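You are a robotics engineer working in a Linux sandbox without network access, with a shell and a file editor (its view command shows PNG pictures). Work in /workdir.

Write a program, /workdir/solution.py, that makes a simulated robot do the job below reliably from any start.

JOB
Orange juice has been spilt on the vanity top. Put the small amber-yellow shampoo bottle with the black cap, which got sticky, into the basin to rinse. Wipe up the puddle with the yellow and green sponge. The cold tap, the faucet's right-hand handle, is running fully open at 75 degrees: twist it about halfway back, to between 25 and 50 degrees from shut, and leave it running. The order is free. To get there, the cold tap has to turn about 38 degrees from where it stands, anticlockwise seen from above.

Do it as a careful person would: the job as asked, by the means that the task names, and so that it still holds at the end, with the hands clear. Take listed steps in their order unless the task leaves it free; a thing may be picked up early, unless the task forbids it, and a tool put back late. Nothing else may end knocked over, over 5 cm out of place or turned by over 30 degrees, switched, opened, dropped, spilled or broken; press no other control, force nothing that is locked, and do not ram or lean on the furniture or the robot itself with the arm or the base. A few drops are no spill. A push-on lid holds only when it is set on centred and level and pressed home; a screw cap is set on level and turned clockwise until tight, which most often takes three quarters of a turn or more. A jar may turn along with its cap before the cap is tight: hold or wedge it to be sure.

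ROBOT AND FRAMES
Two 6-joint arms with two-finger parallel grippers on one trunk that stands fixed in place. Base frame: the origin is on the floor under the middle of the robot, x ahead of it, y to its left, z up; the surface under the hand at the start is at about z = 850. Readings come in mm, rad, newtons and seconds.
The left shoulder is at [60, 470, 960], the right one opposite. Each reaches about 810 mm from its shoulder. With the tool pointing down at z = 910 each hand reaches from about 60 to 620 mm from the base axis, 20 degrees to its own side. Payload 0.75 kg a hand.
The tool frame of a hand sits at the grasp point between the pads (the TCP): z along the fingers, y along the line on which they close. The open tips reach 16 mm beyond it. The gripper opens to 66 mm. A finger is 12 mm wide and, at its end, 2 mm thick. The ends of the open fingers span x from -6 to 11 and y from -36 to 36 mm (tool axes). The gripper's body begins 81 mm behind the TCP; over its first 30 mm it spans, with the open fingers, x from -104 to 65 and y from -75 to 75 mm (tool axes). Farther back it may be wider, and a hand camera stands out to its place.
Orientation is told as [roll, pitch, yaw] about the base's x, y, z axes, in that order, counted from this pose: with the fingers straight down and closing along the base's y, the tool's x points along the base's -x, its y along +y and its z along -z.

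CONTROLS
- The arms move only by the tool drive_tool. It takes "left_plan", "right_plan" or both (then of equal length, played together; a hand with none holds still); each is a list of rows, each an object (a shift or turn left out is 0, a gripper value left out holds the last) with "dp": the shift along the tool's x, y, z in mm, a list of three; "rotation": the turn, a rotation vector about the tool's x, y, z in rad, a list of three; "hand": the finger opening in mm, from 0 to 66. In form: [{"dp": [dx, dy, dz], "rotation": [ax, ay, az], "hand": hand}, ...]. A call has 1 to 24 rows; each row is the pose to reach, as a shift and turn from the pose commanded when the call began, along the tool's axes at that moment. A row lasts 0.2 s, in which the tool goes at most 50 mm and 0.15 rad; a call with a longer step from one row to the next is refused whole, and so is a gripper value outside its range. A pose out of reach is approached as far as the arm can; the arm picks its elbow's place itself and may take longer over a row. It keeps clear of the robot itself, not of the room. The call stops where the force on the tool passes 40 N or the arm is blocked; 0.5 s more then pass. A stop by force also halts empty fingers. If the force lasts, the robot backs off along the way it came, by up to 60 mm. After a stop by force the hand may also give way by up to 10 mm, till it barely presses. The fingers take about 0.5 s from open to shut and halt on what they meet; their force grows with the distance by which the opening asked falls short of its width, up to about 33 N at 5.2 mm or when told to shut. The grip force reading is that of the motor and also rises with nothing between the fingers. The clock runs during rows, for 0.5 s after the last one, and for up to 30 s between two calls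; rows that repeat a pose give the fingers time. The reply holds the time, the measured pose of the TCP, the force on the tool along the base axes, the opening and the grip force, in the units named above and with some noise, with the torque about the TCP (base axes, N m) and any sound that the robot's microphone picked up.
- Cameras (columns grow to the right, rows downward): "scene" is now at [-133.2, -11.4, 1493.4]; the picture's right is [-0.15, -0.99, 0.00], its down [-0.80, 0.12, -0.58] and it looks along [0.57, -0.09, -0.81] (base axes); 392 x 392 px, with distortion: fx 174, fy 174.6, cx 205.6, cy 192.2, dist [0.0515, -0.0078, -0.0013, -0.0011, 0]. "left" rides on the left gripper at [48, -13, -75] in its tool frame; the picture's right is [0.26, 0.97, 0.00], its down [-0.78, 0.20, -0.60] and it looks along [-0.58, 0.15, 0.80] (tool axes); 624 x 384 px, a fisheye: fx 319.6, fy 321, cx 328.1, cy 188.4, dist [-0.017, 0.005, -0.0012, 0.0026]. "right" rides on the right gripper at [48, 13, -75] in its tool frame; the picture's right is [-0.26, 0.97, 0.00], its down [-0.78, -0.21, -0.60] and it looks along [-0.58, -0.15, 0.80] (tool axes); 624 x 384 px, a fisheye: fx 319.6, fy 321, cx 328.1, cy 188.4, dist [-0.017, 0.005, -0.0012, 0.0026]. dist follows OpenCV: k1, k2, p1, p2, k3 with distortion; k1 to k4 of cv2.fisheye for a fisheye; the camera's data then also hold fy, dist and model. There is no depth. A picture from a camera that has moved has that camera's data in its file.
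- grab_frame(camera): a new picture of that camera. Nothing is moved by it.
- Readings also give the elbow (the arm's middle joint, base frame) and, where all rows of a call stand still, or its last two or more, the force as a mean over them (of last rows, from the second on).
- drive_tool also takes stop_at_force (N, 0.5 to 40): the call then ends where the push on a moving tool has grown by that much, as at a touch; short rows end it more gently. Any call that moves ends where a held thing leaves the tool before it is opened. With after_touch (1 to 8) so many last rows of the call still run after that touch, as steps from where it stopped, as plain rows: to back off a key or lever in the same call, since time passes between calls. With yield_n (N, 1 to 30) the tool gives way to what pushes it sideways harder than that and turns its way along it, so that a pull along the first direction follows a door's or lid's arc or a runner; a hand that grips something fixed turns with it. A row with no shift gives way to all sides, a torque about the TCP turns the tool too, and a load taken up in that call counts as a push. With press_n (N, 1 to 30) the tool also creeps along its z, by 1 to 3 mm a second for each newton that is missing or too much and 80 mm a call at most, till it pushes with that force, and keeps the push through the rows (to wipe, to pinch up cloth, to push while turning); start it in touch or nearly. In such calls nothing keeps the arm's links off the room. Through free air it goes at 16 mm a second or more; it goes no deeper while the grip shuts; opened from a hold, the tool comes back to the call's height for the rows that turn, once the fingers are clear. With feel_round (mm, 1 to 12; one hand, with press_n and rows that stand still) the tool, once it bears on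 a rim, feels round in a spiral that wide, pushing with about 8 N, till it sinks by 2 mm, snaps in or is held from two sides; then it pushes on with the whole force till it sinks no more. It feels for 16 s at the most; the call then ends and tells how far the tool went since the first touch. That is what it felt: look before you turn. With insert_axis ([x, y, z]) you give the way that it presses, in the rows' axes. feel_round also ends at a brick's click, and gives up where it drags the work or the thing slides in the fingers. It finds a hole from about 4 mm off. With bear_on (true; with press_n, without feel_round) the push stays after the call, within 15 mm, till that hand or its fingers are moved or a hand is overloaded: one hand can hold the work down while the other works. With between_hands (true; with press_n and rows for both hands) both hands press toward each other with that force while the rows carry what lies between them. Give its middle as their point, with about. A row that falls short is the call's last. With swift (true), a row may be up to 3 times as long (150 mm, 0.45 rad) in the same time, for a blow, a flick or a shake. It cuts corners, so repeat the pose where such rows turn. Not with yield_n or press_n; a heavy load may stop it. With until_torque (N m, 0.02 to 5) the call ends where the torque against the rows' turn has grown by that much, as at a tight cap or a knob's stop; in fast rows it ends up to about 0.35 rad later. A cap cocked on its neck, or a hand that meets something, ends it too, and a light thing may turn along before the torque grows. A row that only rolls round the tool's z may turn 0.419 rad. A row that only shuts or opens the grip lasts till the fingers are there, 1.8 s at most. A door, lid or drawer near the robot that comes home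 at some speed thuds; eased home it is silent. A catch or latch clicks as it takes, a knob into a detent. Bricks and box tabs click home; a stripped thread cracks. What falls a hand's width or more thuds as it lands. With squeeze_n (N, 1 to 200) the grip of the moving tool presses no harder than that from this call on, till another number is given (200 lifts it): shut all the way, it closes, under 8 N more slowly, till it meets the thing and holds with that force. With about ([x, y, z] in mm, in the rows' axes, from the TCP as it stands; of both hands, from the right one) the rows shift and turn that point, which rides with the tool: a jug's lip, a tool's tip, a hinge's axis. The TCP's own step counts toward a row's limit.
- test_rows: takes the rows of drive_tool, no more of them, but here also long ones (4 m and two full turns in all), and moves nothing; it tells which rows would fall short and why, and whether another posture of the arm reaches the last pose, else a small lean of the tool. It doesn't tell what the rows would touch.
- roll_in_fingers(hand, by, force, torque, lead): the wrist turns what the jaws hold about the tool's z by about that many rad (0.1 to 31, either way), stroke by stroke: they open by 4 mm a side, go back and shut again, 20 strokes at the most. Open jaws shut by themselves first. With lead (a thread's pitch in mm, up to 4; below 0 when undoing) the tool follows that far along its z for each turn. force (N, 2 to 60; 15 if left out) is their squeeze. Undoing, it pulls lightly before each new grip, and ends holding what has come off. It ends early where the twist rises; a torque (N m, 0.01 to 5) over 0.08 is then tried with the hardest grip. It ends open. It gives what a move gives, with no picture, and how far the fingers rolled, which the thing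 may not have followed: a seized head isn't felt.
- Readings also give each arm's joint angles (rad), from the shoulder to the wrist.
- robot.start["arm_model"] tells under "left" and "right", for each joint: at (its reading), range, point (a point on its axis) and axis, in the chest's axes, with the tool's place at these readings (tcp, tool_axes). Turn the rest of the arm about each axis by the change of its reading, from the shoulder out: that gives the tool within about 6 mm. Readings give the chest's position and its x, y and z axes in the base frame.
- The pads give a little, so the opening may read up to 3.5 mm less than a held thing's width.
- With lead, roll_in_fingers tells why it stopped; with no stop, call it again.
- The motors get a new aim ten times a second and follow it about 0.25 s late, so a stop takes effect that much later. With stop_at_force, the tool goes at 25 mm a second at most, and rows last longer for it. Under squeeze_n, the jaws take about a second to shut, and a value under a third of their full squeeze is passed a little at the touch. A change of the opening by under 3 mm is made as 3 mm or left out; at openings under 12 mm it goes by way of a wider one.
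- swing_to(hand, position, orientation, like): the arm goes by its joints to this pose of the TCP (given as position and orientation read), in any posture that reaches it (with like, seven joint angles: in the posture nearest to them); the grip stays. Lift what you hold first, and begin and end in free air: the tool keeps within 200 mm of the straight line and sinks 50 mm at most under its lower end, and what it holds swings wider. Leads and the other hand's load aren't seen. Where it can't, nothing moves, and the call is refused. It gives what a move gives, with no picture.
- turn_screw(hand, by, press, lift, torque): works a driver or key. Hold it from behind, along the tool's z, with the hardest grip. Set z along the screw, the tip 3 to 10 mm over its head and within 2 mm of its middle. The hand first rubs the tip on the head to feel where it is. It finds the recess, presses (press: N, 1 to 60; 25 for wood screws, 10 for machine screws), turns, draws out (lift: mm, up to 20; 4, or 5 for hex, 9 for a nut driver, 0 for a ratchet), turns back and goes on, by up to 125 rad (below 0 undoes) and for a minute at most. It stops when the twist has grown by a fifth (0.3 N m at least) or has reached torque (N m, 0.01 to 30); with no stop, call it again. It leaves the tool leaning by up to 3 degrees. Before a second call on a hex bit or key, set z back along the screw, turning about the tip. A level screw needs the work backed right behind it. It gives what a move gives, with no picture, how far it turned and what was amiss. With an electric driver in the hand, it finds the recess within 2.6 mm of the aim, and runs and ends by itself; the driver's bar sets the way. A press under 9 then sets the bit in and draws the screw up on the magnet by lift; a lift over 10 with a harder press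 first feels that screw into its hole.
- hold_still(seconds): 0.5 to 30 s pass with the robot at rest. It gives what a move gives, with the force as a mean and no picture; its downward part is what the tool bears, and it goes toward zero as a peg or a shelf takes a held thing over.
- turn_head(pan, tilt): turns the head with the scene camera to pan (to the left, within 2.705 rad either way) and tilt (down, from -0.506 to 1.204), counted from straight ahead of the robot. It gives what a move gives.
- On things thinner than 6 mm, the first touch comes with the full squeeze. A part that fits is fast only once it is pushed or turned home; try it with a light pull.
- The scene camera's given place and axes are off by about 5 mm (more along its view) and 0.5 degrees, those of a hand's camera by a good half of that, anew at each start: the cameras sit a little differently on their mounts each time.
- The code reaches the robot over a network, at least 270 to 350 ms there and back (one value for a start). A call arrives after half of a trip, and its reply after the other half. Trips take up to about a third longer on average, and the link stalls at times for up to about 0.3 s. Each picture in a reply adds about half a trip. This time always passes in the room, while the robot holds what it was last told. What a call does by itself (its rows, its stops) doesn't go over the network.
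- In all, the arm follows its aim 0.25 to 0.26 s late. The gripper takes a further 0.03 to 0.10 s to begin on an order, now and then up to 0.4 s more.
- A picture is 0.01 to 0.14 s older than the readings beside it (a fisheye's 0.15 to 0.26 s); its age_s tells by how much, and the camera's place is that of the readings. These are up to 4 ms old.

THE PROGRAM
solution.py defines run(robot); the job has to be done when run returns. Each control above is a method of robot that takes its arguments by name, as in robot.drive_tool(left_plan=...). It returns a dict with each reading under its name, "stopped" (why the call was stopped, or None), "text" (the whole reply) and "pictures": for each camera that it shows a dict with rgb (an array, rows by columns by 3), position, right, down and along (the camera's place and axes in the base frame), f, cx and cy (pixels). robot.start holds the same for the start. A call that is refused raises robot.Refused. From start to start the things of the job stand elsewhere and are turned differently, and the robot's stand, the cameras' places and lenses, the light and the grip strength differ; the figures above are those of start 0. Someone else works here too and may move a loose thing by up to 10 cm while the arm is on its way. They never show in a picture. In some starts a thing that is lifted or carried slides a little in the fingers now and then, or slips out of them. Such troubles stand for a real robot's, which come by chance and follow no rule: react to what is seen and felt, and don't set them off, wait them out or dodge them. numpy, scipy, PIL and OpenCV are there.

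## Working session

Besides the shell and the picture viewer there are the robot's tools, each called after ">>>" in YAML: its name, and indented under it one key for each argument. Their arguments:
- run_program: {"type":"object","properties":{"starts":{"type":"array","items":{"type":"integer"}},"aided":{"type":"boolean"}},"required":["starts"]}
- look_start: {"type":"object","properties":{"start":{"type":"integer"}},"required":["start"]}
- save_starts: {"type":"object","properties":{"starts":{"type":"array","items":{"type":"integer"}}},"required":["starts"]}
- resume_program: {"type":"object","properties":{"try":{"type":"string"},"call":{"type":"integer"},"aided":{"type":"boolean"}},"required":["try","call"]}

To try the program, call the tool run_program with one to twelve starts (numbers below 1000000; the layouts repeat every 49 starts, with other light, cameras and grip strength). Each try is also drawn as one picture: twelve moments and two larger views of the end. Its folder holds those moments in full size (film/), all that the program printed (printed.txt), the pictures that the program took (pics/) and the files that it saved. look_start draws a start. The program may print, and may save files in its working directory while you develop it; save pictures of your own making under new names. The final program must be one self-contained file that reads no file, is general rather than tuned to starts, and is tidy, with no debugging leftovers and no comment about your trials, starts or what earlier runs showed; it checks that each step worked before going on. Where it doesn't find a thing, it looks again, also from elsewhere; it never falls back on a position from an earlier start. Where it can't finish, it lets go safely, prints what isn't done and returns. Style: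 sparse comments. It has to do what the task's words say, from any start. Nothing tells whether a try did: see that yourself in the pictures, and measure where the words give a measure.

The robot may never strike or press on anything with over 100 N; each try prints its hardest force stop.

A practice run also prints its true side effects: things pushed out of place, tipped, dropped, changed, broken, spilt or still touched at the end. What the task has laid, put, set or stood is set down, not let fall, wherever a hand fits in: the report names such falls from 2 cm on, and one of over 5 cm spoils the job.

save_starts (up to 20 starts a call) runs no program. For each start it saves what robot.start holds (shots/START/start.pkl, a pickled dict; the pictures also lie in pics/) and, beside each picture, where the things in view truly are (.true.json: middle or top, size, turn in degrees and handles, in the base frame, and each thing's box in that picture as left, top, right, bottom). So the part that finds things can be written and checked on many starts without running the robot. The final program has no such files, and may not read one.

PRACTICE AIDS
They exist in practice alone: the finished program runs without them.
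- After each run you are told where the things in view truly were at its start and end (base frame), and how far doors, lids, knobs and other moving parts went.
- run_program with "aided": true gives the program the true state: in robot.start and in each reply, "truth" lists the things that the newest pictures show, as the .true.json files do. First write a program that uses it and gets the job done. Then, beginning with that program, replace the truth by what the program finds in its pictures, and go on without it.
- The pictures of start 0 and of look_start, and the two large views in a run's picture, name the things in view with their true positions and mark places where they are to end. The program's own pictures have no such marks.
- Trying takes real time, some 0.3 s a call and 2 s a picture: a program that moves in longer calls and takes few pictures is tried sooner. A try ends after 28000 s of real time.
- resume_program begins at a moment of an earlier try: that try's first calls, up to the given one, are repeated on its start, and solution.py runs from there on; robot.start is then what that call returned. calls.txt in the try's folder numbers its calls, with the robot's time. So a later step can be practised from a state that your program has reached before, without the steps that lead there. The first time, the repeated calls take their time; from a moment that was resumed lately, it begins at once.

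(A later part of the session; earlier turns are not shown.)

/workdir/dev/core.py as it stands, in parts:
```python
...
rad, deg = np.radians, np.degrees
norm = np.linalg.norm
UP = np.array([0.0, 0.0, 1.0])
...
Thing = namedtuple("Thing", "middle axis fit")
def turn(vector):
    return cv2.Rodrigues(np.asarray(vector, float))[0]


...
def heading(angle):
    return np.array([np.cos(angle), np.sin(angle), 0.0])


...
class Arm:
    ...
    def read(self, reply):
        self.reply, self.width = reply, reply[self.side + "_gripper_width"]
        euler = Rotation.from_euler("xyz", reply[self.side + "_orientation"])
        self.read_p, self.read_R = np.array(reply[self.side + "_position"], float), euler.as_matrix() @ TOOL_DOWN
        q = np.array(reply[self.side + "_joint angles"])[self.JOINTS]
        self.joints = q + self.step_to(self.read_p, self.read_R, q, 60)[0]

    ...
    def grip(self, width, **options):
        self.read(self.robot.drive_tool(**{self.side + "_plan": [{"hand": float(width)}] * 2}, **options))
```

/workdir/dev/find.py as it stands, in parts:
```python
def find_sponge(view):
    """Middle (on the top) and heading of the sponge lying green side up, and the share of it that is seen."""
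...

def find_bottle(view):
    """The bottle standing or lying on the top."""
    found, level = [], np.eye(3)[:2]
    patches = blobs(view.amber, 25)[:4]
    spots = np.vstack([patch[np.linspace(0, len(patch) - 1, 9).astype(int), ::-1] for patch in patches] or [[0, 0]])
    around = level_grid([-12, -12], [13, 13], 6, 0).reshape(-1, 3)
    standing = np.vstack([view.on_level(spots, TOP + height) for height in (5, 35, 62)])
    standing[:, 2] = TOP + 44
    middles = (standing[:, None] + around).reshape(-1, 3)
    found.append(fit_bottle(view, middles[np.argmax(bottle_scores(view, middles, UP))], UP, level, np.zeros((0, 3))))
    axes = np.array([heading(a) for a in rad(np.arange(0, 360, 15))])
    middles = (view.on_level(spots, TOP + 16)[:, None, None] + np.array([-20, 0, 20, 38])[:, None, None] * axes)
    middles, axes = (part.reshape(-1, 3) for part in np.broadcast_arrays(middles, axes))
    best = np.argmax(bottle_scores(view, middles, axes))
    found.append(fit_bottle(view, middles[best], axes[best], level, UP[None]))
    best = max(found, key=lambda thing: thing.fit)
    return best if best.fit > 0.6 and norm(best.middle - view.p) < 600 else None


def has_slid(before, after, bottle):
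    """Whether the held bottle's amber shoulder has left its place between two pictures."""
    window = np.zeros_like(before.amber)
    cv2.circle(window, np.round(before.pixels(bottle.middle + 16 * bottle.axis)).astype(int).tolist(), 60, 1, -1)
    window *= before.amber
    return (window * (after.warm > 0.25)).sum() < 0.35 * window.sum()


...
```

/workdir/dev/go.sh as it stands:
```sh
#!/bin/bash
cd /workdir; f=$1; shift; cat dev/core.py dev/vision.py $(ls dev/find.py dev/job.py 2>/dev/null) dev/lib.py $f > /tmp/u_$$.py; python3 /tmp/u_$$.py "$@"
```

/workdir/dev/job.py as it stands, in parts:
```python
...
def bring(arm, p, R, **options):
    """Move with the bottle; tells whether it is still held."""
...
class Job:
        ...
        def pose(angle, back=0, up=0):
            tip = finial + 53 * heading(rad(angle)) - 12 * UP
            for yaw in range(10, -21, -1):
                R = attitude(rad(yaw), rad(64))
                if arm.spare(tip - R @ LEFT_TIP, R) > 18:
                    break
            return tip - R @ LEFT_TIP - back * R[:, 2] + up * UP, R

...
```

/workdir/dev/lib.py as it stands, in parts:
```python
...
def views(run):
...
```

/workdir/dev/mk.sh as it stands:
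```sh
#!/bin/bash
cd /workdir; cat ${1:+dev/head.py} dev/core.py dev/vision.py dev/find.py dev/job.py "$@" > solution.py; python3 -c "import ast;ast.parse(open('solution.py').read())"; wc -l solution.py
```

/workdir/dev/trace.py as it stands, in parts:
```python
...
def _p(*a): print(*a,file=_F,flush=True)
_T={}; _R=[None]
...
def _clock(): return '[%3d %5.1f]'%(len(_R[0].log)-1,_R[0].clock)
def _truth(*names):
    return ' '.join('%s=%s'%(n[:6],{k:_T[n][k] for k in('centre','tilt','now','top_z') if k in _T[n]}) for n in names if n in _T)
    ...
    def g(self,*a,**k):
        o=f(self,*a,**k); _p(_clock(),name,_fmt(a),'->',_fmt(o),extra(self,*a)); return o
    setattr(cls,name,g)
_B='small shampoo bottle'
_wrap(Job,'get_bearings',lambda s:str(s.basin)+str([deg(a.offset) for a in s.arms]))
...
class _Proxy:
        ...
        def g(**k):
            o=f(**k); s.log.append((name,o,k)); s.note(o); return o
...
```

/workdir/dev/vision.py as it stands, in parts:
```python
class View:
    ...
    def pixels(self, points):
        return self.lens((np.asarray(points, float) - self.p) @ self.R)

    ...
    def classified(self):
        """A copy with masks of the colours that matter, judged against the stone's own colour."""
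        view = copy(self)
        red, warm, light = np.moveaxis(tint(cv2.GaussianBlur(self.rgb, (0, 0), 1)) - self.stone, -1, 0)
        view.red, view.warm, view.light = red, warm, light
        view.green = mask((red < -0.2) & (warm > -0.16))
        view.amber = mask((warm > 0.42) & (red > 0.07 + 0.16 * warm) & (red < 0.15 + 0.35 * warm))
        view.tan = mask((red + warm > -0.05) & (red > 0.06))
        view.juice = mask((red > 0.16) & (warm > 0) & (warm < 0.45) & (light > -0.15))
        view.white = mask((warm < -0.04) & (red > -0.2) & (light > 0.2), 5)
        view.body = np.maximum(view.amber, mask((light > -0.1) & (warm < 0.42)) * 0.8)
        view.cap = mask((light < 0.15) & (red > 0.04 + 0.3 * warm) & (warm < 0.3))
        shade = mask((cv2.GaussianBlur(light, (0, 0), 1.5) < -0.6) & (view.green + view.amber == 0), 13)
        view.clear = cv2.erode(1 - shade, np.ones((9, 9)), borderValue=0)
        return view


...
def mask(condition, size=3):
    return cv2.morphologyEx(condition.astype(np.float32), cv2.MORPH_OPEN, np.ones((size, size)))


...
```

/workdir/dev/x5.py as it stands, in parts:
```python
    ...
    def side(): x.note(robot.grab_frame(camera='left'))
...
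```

View /tmp/m.png

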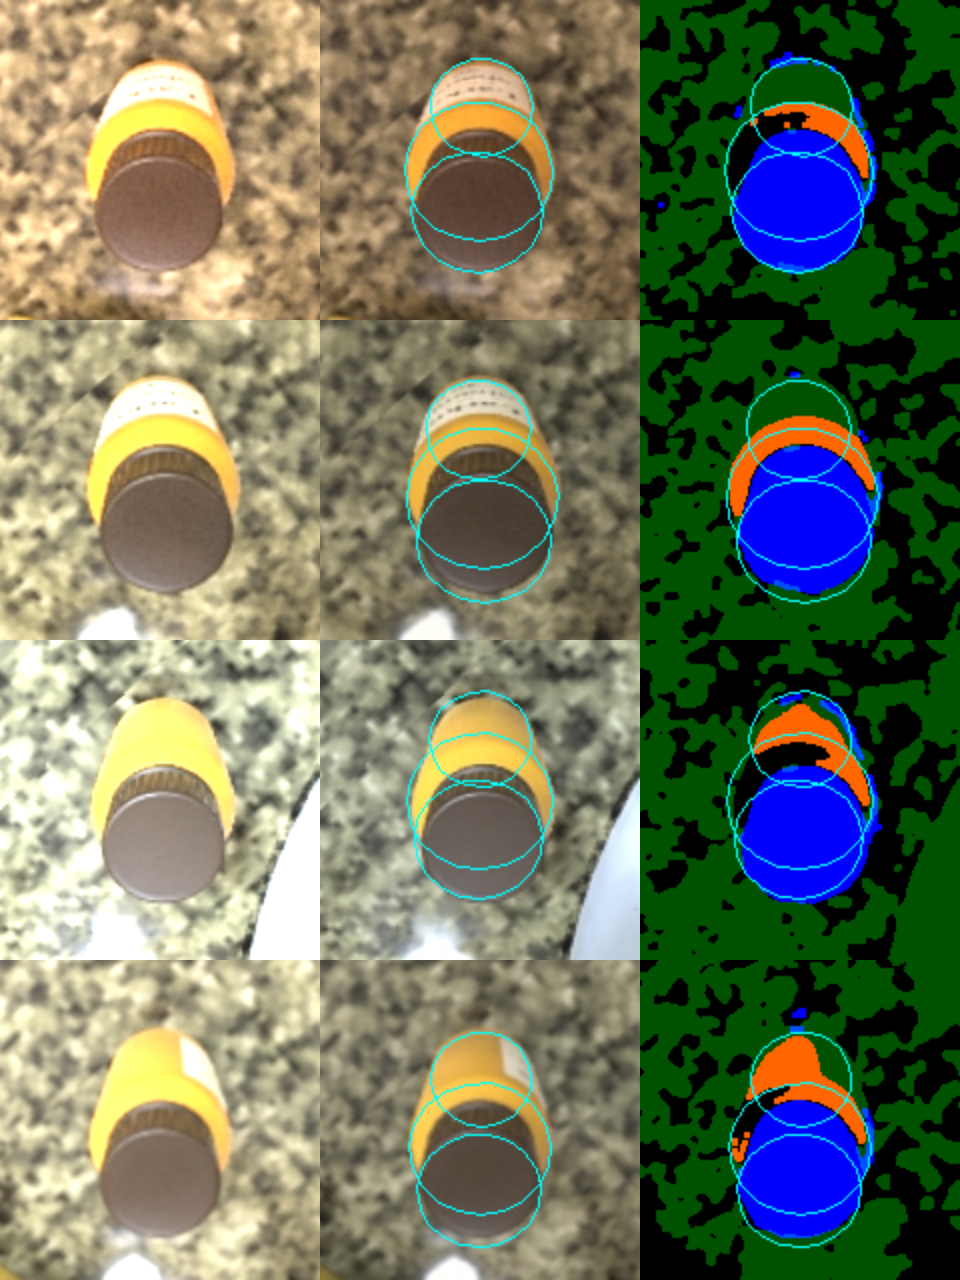

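```bash
cd /workdir && cat > dev/u25.py <<'EOF'
import re
for run in sys.argv[1:]:
    V=views(run); tr=open(f'runs/{run}/trace.txt').read()
    cs=[int(c) for c in re.findall(r'\[\s*(\d+) +[\d.]+\] +(?:near_bottle|hover)',tr)][:6]
    for c in cs:
        v=V[c].classified(); b=find_bottle(v); s=find_sponge(v)
        Y=cv2.erode(mask((v.warm>0.42)&(v.red>-0.1)),np.ones((3,3)))
        out=[]
        for nm,t,r in(('B',b,35),('S',s,65)):
            if t:
                w=np.zeros_like(Y); m=t.middle if nm=='B' else t.middle+15*UP
                cv2.circle(w,v.pixels(m).round().astype(int).tolist(),int(r*320/norm(m-v.p)),1,-1); k=(w*Y)>0
                if k.sum()>20: out.append('%s n%5d warm%s red-.16w %s'%(nm,k.sum(),np.array2string(np.percentile(v.warm[k],[10,50,90]),precision=2),np.array2string(np.percentile(v.red[k]-0.16*v.warm[k],[2,10,50,90,98]),precision=2)))
        print(run,c,v.side[0],' | '.join(out))
EOF
dev/go.sh dev/u25.py 022_start11 022_start12 022_start13 022_start14; ls /tmp/v_*
```

```text
022_start11 41 r B n 2212 warm[0.55 0.69 0.79] red-.16w [0.11 0.12 0.17 0.19 0.2 ] | S n 1621 warm[0.48 0.51 0.57] red-.16w [-0.    0.    0.01  0.05  0.05]
022_start11 65 r B n 2323 warm[0.59 0.74 0.85] red-.16w [0.11 0.12 0.17 0.2  0.2 ] | S n  191 warm[0.48 0.49 0.52] red-.16w [0.01 0.02 0.03 0.04 0.04]
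022_start11 71 l B n  848 warm[0.6  0.71 0.75] red-.16w [0.03 0.04 0.08 0.12 0.13] | S n 1033 warm[0.48 0.53 0.56] red-.16w [-0.01 -0.    0.03  0.04  0.05]
022_start11 101 r S n 2503 warm[0.48 0.51 0.53] red-.16w [-0.    0.    0.01  0.02  0.03]
022_start11 109 r S n 2111 warm[0.45 0.47 0.52] red-.16w [-0.03 -0.02 -0.01  0.    0.02]
022_start11 117 r S n  681 warm[0.46 0.48 0.51] red-.16w [-0.01 -0.01 -0.    0.01  0.01]
022_start12 39 r B n 2086 warm[0.58 0.73 0.85] red-.16w [0.1  0.11 0.16 0.2  0.21] | S n 1777 warm[0.49 0.58 0.63] red-.16w [-0.01 -0.    0.04  0.05  0.06]
022_start12 66 r B n 2248 warm[0.59 0.74 0.85] red-.16w [0.11 0.13 0.18 0.2  0.21]
022_start12 71 l B n  927 warm[0.59 0.69 0.73] red-.16w [0.08 0.09 0.1  0.12 0.13] | S n 1048 warm[0.45 0.46 0.48] red-.16w [-0.02 -0.02 -0.01  0.    0.01]
022_start12 86 l B n 1018 warm[0.6  0.7  0.73] red-.16w [0.09 0.09 0.11 0.12 0.13] | S n 1102 warm[0.45 0.47 0.48] red-.16w [-0.02 -0.01 -0.01  0.    0.01]
022_start12 88 l B n  898 warm[0.59 0.7  0.74] red-.16w [0.09 0.09 0.1  0.12 0.13] | S n 1083 warm[0.46 0.47 0.49] red-.16w [-0.02 -0.01 -0.01  0.    0.01]
022_start12 119 r 
022_start13 39 r B n 2764 warm[0.6  0.73 0.79] red-.16w [0.11 0.12 0.13 0.16 0.18]
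022_start13 66 r B n 3694 warm[0.62 0.77 0.84] red-.16w [0.12 0.13 0.15 0.19 0.21] | S n 1821 warm[0.49 0.52 0.54] red-.16w [0.   0.01 0.01 0.04 0.05]
022_start13 71 l B n 1322 warm[0.5  0.64 0.71] red-.16w [-0.03 -0.01  0.1   0.13  0.14] | S n  654 warm[0.45 0.47 0.48] red-.16w [-0.01 -0.    0.01  0.02  0.02]
022_start13 101 r S n  555 warm[0.45 0.46 0.48] red-.16w [-0.01 -0.   -0.    0.    0.01]
022_start13 108 r S n  434 warm[0.43 0.43 0.45] red-.16w [-0.04 -0.03 -0.03 -0.03 -0.03]
022_start13 115 r S n  390 warm[0.43 0.44 0.45] red-.16w [-0.02 -0.01 -0.01 -0.01 -0.01]
022_start14 42 r B n 3898 warm[0.61 0.73 0.81] red-.16w [0.08 0.1  0.12 0.18 0.2 ] | S n 1174 warm[0.54 0.62 0.64] red-.16w [0.01 0.03 0.05 0.06 0.06]
022_start14 69 r B n 4154 warm[0.61 0.76 0.85] red-.16w [0.09 0.12 0.15 0.19 0.21]
022_start14 75 l B n 1260 warm[0.5  0.62 0.7 ] red-.16w [0.04 0.06 0.11 0.13 0.13] | S n  806 warm[0.47 0.51 0.55] red-.16w [-0.    0.01  0.03  0.05  0.05]
022_start14 106 r S n  465 warm[0.43 0.46 0.59] red-.16w [-0.01 -0.    0.    0.06  0.07]
022_start14 113 r S n  341 warm[0.43 0.54 0.58] red-.16w [-0.01 -0.01  0.04  0.05  0.06]
022_start14 120 r S n  168 warm[0.49 0.53 0.55] red-.16w [-0.03  0.01  0.02  0.03  0.04]
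/tmp/v_010_start3.pkl
/tmp/v_019_start18.pkl
/tmp/v_019_start2.pkl
/tmp/v_020_start5.pkl
/tmp/v_020_start7.pkl
/tmp/v_020_start8.pkl
/tmp/v_020_start9.pkl
/tmp/v_021_start1.pkl
/tmp/v_021_start10.pkl
/tmp/v_022_start11.pkl
/tmp/v_022_start12.pkl
/tmp/v_022_start13.pkl
/tmp/v_022_start14.pkl
```

```bash
cd /workdir && cat > dev/u26.py <<'EOF'
import re,glob
def alt(v):
    v=copy(v); red,warm,light=v.red,v.warm,v.light
    yellow=(warm>0.42)&(red>0)&(red<0.15+0.35*warm)
    labels=cv2.connectedComponents(cv2.dilate((yellow|(v.green>0)).astype(np.uint8),np.ones((9,9))))[1]
    v.amber=mask(yellow&((red>0.07+0.16*warm)|~np.isin(labels,labels[v.green>0])))
    v.body=np.maximum(v.amber, mask((light > -0.1) & (warm < 0.42)) * 0.8)
    return v
src=open('dev/find.py').read(); src=src[src.index('def find_bottle(view)'):src.index('def has_slid')].replace('best.fit > 0.6','best.fit > 0.0').replace('def find_bottle','def fb'); exec(src)
R=[]
for f in sorted(glob.glob('/tmp/v_*')):
    run=f[7:-4]; V=views(run)
    for c in sorted(V):
        v=V[c].classified(); t=v.T.get('small shampoo bottle')
        if not t: continue
        tc=np.array(t['centre']); row=[]
        if 900<tc[2]: continue
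        for w in(v,alt(v)):
            b=fb(w); row+=[b.fit,norm(b.middle-tc)] if b else [0,999]
        R.append(row)
        if abs(row[0]-row[2])>0.04 and max(row[0],row[2])>0.45 or (row[3]>25 and row[2]>0.45) or (row[3]<25 and row[2]<0.7): print(run,c,v.side[0],'d%.0f'%norm(tc-v.p),np.array2string(np.array(row),precision=2))
R=np.array(R)
for k in(0,2):
    ok=R[:,k+1]<25; print('true',ok.sum(),np.array2string(np.percentile(R[ok,k],[0,5,25,50]),precision=2),'false',np.array2string(np.sort(R[~ok,k])[-6:],precision=2))
EOF
time dev/go.sh dev/u26.py
```

```text
010_start3 -1 r d349 [0.37 7.74 0.37 7.74]
010_start3 11 r d189 [0.62 8.02 0.62 8.02]
010_start3 42 l d121 [0.56 8.68 0.56 8.68]
019_start18 0 l d415 [ 0.51 28.71  0.51 28.71]
019_start2 0 l d398 [0.69 8.5  0.69 8.5 ]
019_start2 4 l d378 [0.41 8.75 0.41 8.75]
020_start5 -1 r d366 [0.56 2.87 0.56 2.87]
020_start5 6 r d251 [0.79 1.9  0.87 2.03]
020_start7 0 l d371 [0.7 1.4 0.7 1.4]
020_start8 6 r d304 [ 0.49 36.85  0.49 36.85]
020_start8 11 l d395 [ 0.51 85.24  0.51 85.24]
020_start8 30 l d408 [ 0.49 77.31  0.49 77.31]
021_start10 6 r d257 [0.47 4.36 0.47 4.36]
022_start11 0 l d487 [  0.6  188.27   0.6  188.27]
022_start11 71 l d162 [0.68 1.98 0.8  1.75]
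022_start12 92 l d68 [ 0.68 12.25  0.68 12.25]
022_start13 -1 r d356 [ 0.52 44.66  0.52 44.66]
022_start13 71 l d164 [0.68 6.89 0.86 6.54]
022_start14 0 l d499 [ 0.47 34.73  0.47 34.73]
022_start14 2 r d267 [0.68 5.24 0.68 5.24]
022_start14 75 l d167 [0.7  2.11 0.86 2.58]
true 115 [0.37 0.66 0.79 0.85] false [0.49 0.49 0.51 0.51 0.52 0.6 ]
true 115 [0.37 0.66 0.79 0.85] false [0.49 0.49 0.51 0.51 0.52 0.6 ]
real	1m6.099s
user	1m6.328s
sys	0m1.245s
```

```bash
cd /workdir && python3 - <<'EOF'
s=open('dev/vision.py').read()
old="""        view.amber = mask((warm > 0.42) & (red > 0.07 + 0.16 * warm) & (red < 0.15 + 0.35 * warm))
"""
new="""        yellow = (warm > 0.42) & (red > 0) & (red < 0.15 + 0.35 * warm)
        patches = cv2.connectedComponents(cv2.dilate(np.uint8(yellow + view.green), np.ones((9, 9))))[1]
        by_sponge = np.isin(patches, patches[view.green > 0])
        view.amber = mask(yellow & ((red > 0.07 + 0.16 * warm) | ~by_sponge))
"""
assert old in s; open('dev/vision.py','w').write(s.replace(old,new))
s=open('dev/find.py').read()
old="""    return best if best.fit > 0.6 and norm(best.middle - view.p) < 600 else None
"""
new="""    return best if best.fit > np.interp(norm(best.middle - view.p), (200, 450, 650), (0.5, 0.65, 1)) else None
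"""
assert old in s; s=s.replace(old,new)
s=s.replace("found, level = [], np.eye(3)[:2]","found, flat = [], np.eye(3)[:2]").replace("UP, level, np.zeros","UP, flat, np.zeros").replace("axes[best], level, UP[None]","axes[best], flat, UP[None]")
open('dev/find.py','w').write(s)
EOF
cat > dev/u27.py <<'EOF'
import re
for run in sys.argv[1:]:
    V=views(run); tr=open(f'runs/{run}/trace.txt').read()
    for m in re.finditer(r'\[\s*(\d+) +[\d.]+\] pick .*-> \(T\(\[([^\]]*)\].*True',tr):
        c=int(m[1])+1; b=Thing(np.array(m[2].split(),float),UP,1); g=V[c].classified(); out=[]
        for k in sorted(V):
            if k>c:
                if not 26<V[k].width<36: break
                a=V[k].classified(); w=np.zeros_like(g.amber); cv2.circle(w,np.round(g.pixels(b.middle+16*UP)).astype(int).tolist(),60,1,-1); w*=g.amber
                dz=(a.tool_R.T@(np.array(a.T['small shampoo bottle']['centre'])-a.tool_p)-g.tool_R.T@(np.array(g.T['small shampoo bottle']['centre'])-g.tool_p))[2]
                out.append('%.2f(%.0f)'%((w*(a.warm>0.25)).sum()/w.sum(),dz))
        print(run,c,g.side,'n',int(w.sum()),*out)
EOF
dev/go.sh dev/u27.py 022_start11 022_start12 022_start13 022_start14 021_start1 021_start10
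```

```text
022_start11 44 right n 7960 0.55(6) 0.57(6) 0.61(7) 0.64(6) 0.61(7)
022_start11 74 left n 6028 1.00(-0) 0.99(0)
022_start12 43 right n 6459 0.99(-0) 1.00(-0) 0.87(1) 0.88(1) 0.90(2) 0.88(1)
022_start12 74 left n 5733 0.02(21)
022_start12 92 left n 5723 1.00(0) 1.00(-1)
022_start13 42 right n 8676 1.00(-0) 0.99(-0) 0.99(-1) 0.99(-1) 0.99(-1) 0.88(0)
022_start13 75 left n 6343 1.00(-0)
022_start14 45 right n 9755 0.99(-0) 1.00(0) 1.00(0) 1.00(1) 1.00(0) 0.99(1)
022_start14 78 left n 5404 1.00(-1) 1.00(-0)
021_start1 42 right n 9839 1.00(-0) 1.00(-0) 1.00(1) 1.00(0) 0.82(4) 0.78(4)
021_start1 73 left n 4671 1.00(-0) 1.00(-0) 0.70(1) 0.70(1) 0.70(0)
021_start10 41 right n 7123 1.00(-0) 0.98(20) 0.00(20)
021_start10 71 left n 5768 1.00(-0) 0.03(15)
```

```bash
cd /workdir && cat > dev/h1.py <<'EOF'

Job.turn_tap=lambda s:None
Job.wipe=lambda s:None
_carry=Job.carry; _done=[]
def _c(self,arm,bottle,spot,R):
    if _done: return _carry(self,arm,bottle,spot,R)
    _done.append(1)
    rng=np.random.default_rng(int(abs(_T[_B]['centre'][0]*7+_T[_B]['centre'][1])))
    p,axes=arm.pose()
    bring(arm,p+25*UP,axes)
    a=rng.uniform(0,6.283)
    bring(arm,p+25*UP+[20,0,0],turn(rad(28)*heading(a))@axes)
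    arm.grip(66); _p(_clock(),'DROPPED',deg(a),_truth(_B))
Job.carry=_c
EOF
dev/mk.sh dev/trace.py dev/h1.py
```

```text
1044 solution.py
```

>>> run_program:
  starts: [15,16,19,20]
  aided: true

```text
start 15: the program ran to its end; ended at 257 s after 135 calls; force stops 0; side effects: sponge was laid on the spill, not wiped over it; picture: runs/023_start15/film.png
truly, at the start (base frame, mm): small shampoo bottle middle [463.0, -150.0, 893.0], turned -87.0 degrees; basin top [513.0, 270.0, 682.0], turned -90.0 degrees; sponge middle [412.0, -44.0, 866.0]; cold tap middle [720.0, 210.0, 915.0], turned to 75.0 degrees (shut 0.0, open 75.0); lid middle [463.0, -150.0, 932.0], turned -87.0 degrees; sanitiser pump middle [763.0, 62.0, 1059.0], slid to -0.0 (shut 0.0, open 13.0)
truly, at the end (base frame, mm): small shampoo bottle middle [513.0, 332.0, 698.0], turned 1.0 degrees; basin top [513.0, 270.0, 682.0], turned -90.0 degrees; sponge middle [404.0, -38.0, 866.0]; cold tap middle [720.0, 210.0, 915.0], turned to 75.0 degrees (shut 0.0, open 75.0); lid middle [513.0, 372.0, 697.0], turned 1.0 degrees; drain stopper middle [513.0, 270.0, 694.0], slid to 0.0 (shut 0.0, open 10.0); hot tap middle [745.0, 354.0, 915.0], turned to 0.0 degrees (shut 0.0, open 75.0)
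truly, parts that move: cold tap turns from 0 (shut) to 75 (open) degrees: 75 at the start, 75 to 75 on the way, 75 at the end; sanitiser pump slides from 0 (shut) to 13 (open) mm: -0 at the start, -0 to -0 on the way, -0 at the end; drain stopper slides from 0 (shut) to 10 (open) mm: 0 at the start, 0 to 0 on the way, 0 at the end; drain knob slides from 0 (shut) to 30 (open) mm: -0 at the start, -0 to -0 on the way, -0 at the end; hot tap turns from 0 (shut) to 75 (open) degrees: 0 at the start, 0 to 0 on the way, 0 at the end
[135 256.6] END cpu 46

start 16: the program ran to its end; ended at 152 s after 80 calls; force stops 1, the hardest at 55 N; side effects: sponge was laid on the spill, not wiped over it; picture: runs/023_start16/film.png
truly, at the start (base frame, mm): small shampoo bottle middle [401.0, -115.0, 893.0], turned -135.0 degrees; basin top [513.0, 270.0, 682.0], turned -90.0 degrees; sponge middle [434.0, -32.0, 866.0]; cold tap middle [720.0, 210.0, 915.0], turned to 75.0 degrees (shut 0.0, open 75.0); lid middle [401.0, -115.0, 932.0], turned -135.0 degrees
truly, at the end (base frame, mm): small shampoo bottle middle [485.0, 318.0, 698.0], turned 168.0 degrees; basin top [513.0, 270.0, 682.0], turned -90.0 degrees; sponge middle [434.0, -32.0, 866.0]; cold tap middle [720.0, 210.0, 915.0], turned to 75.0 degrees (shut 0.0, open 75.0); lid middle [477.0, 279.0, 698.0], turned 168.0 degrees; drain stopper middle [513.0, 270.0, 692.0], slid to 2.0 (shut 0.0, open 10.0); hot tap middle [745.0, 354.0, 915.0], turned to 0.0 degrees (shut 0.0, open 75.0)
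truly, parts that move: cold tap turns from 0 (shut) to 75 (open) degrees: 75 at the start, 75 to 75 on the way, 75 at the end; drain stopper slides from 0 (shut) to 10 (open) mm: 0 at the start, 0 to 2 on the way, 2 at the end; sanitiser pump slides from 0 (shut) to 13 (open) mm: -0 at the start, -0 to -0 on the way, -0 at the end; drain knob slides from 0 (shut) to 30 (open) mm: -0 at the start, -0 to 6.1 on the way, 6.1 at the end; hot tap turns from 0 (shut) to 75 (open) degrees: 0 at the start, 0 to 0 on the way, 0 at the end
[ 80 151.5] END cpu 21

start 19: the program ran to its end; ended at 155 s after 89 calls; force stops 0; side effects: sponge was laid on the spill, not wiped over it; picture: runs/023_start19/film.png
truly, at the start (base frame, mm): small shampoo bottle middle [366.0, -238.0, 893.0], turned 73.0 degrees; basin top [513.0, 270.0, 682.0], turned -90.0 degrees; sponge middle [419.0, -104.0, 866.0]; cold tap middle [720.0, 210.0, 915.0], turned to 75.0 degrees (shut 0.0, open 75.0); lid middle [366.0, -238.0, 932.0], turned 73.0 degrees; drain stopper middle [513.0, 270.0, 694.0], slid to 0.0 (shut 0.0, open 10.0); sanitiser pump middle [763.0, 62.0, 1059.0], slid to -0.0 (shut 0.0, open 13.0)
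truly, at the end (base frame, mm): small shampoo bottle middle [511.0, 317.0, 703.0], turned -7.0 degrees; basin top [513.0, 270.0, 682.0], turned -90.0 degrees; sponge middle [419.0, -104.0, 866.0]; cold tap middle [720.0, 210.0, 915.0], turned to 75.0 degrees (shut 0.0, open 75.0); lid middle [511.0, 278.0, 709.0], turned -7.0 degrees; drain stopper middle [513.0, 270.0, 692.0], slid to 1.4 (shut 0.0, open 10.0); hot tap middle [745.0, 354.0, 915.0], turned to 0.0 degrees (shut 0.0, open 75.0)
truly, parts that move: cold tap turns from 0 (shut) to 75 (open) degrees: 75 at the start, 75 to 75 on the way, 75 at the end; drain stopper slides from 0 (shut) to 10 (open) mm: 0 at the start, 0 to 1.4 on the way, 1.4 at the end; sanitiser pump slides from 0 (shut) to 13 (open) mm: -0 at the start, -0 to -0 on the way, -0 at the end; drain knob slides from 0 (shut) to 30 (open) mm: -0 at the start, -0 to 4.2 on the way, 4.2 at the end; hot tap turns from 0 (shut) to 75 (open) degrees: 0 at the start, 0 to 0 on the way, 0 at the end
[ 89 155.1] END cpu 24

start 20: the program ran to its end; ended at 153 s after 84 calls; force stops 0; side effects: sponge was laid on the spill, not wiped over it; picture: runs/023_start20/film.png
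truly, at the start (base frame, mm): small shampoo bottle middle [469.0, -253.0, 893.0], turned 154.0 degrees; basin top [513.0, 270.0, 682.0], turned -90.0 degrees; sponge middle [358.0, -23.0, 866.0]; cold tap middle [720.0, 210.0, 915.0], turned to 75.0 degrees (shut 0.0, open 75.0); lid middle [469.0, -253.0, 932.0], turned 154.0 degrees; drain stopper middle [513.0, 270.0, 694.0], slid to 0.0 (shut 0.0, open 10.0); hot tap middle [745.0, 354.0, 915.0], turned to 0.0 degrees (shut 0.0, open 75.0); drain knob middle [774.0, 278.0, 930.0], slid to -0.0 (shut 0.0, open 30.0); sanitiser pump middle [763.0, 62.0, 1059.0], slid to -0.0 (shut 0.0, open 13.0); hand sanitiser bottle middle [767.0, 61.0, 941.0], turned -98.0 degrees
truly, at the end (base frame, mm): small shampoo bottle middle [504.0, 332.0, 698.0], turned 0.0 degrees; basin top [513.0, 270.0, 682.0], turned -90.0 degrees; sponge middle [358.0, -23.0, 866.0]; cold tap middle [720.0, 210.0, 915.0], turned to 75.0 degrees (shut 0.0, open 75.0); lid middle [504.0, 372.0, 698.0], turned 0.0 degrees; drain stopper middle [513.0, 270.0, 694.0], slid to 0.0 (shut 0.0, open 10.0); hot tap middle [745.0, 354.0, 915.0], turned to 0.0 degrees (shut 0.0, open 75.0)
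truly, parts that move: cold tap turns from 0 (shut) to 75 (open) degrees: 75 at the start, 75 to 75 on the way, 75 at the end; drain stopper slides from 0 (shut) to 10 (open) mm: 0 at the start, 0 to 0 on the way, 0 at the end; hot tap turns from 0 (shut) to 75 (open) degrees: 0 at the start, 0 to 0 on the way, 0 at the end; drain knob slides from 0 (shut) to 30 (open) mm: -0 at the start, -0 to -0 on the way, -0 at the end; sanitiser pump slides from 0 (shut) to 13 (open) mm: -0 at the start, -0 to -0 on the way, -0 at the end
[ 84 152.8] END cpu 25
```

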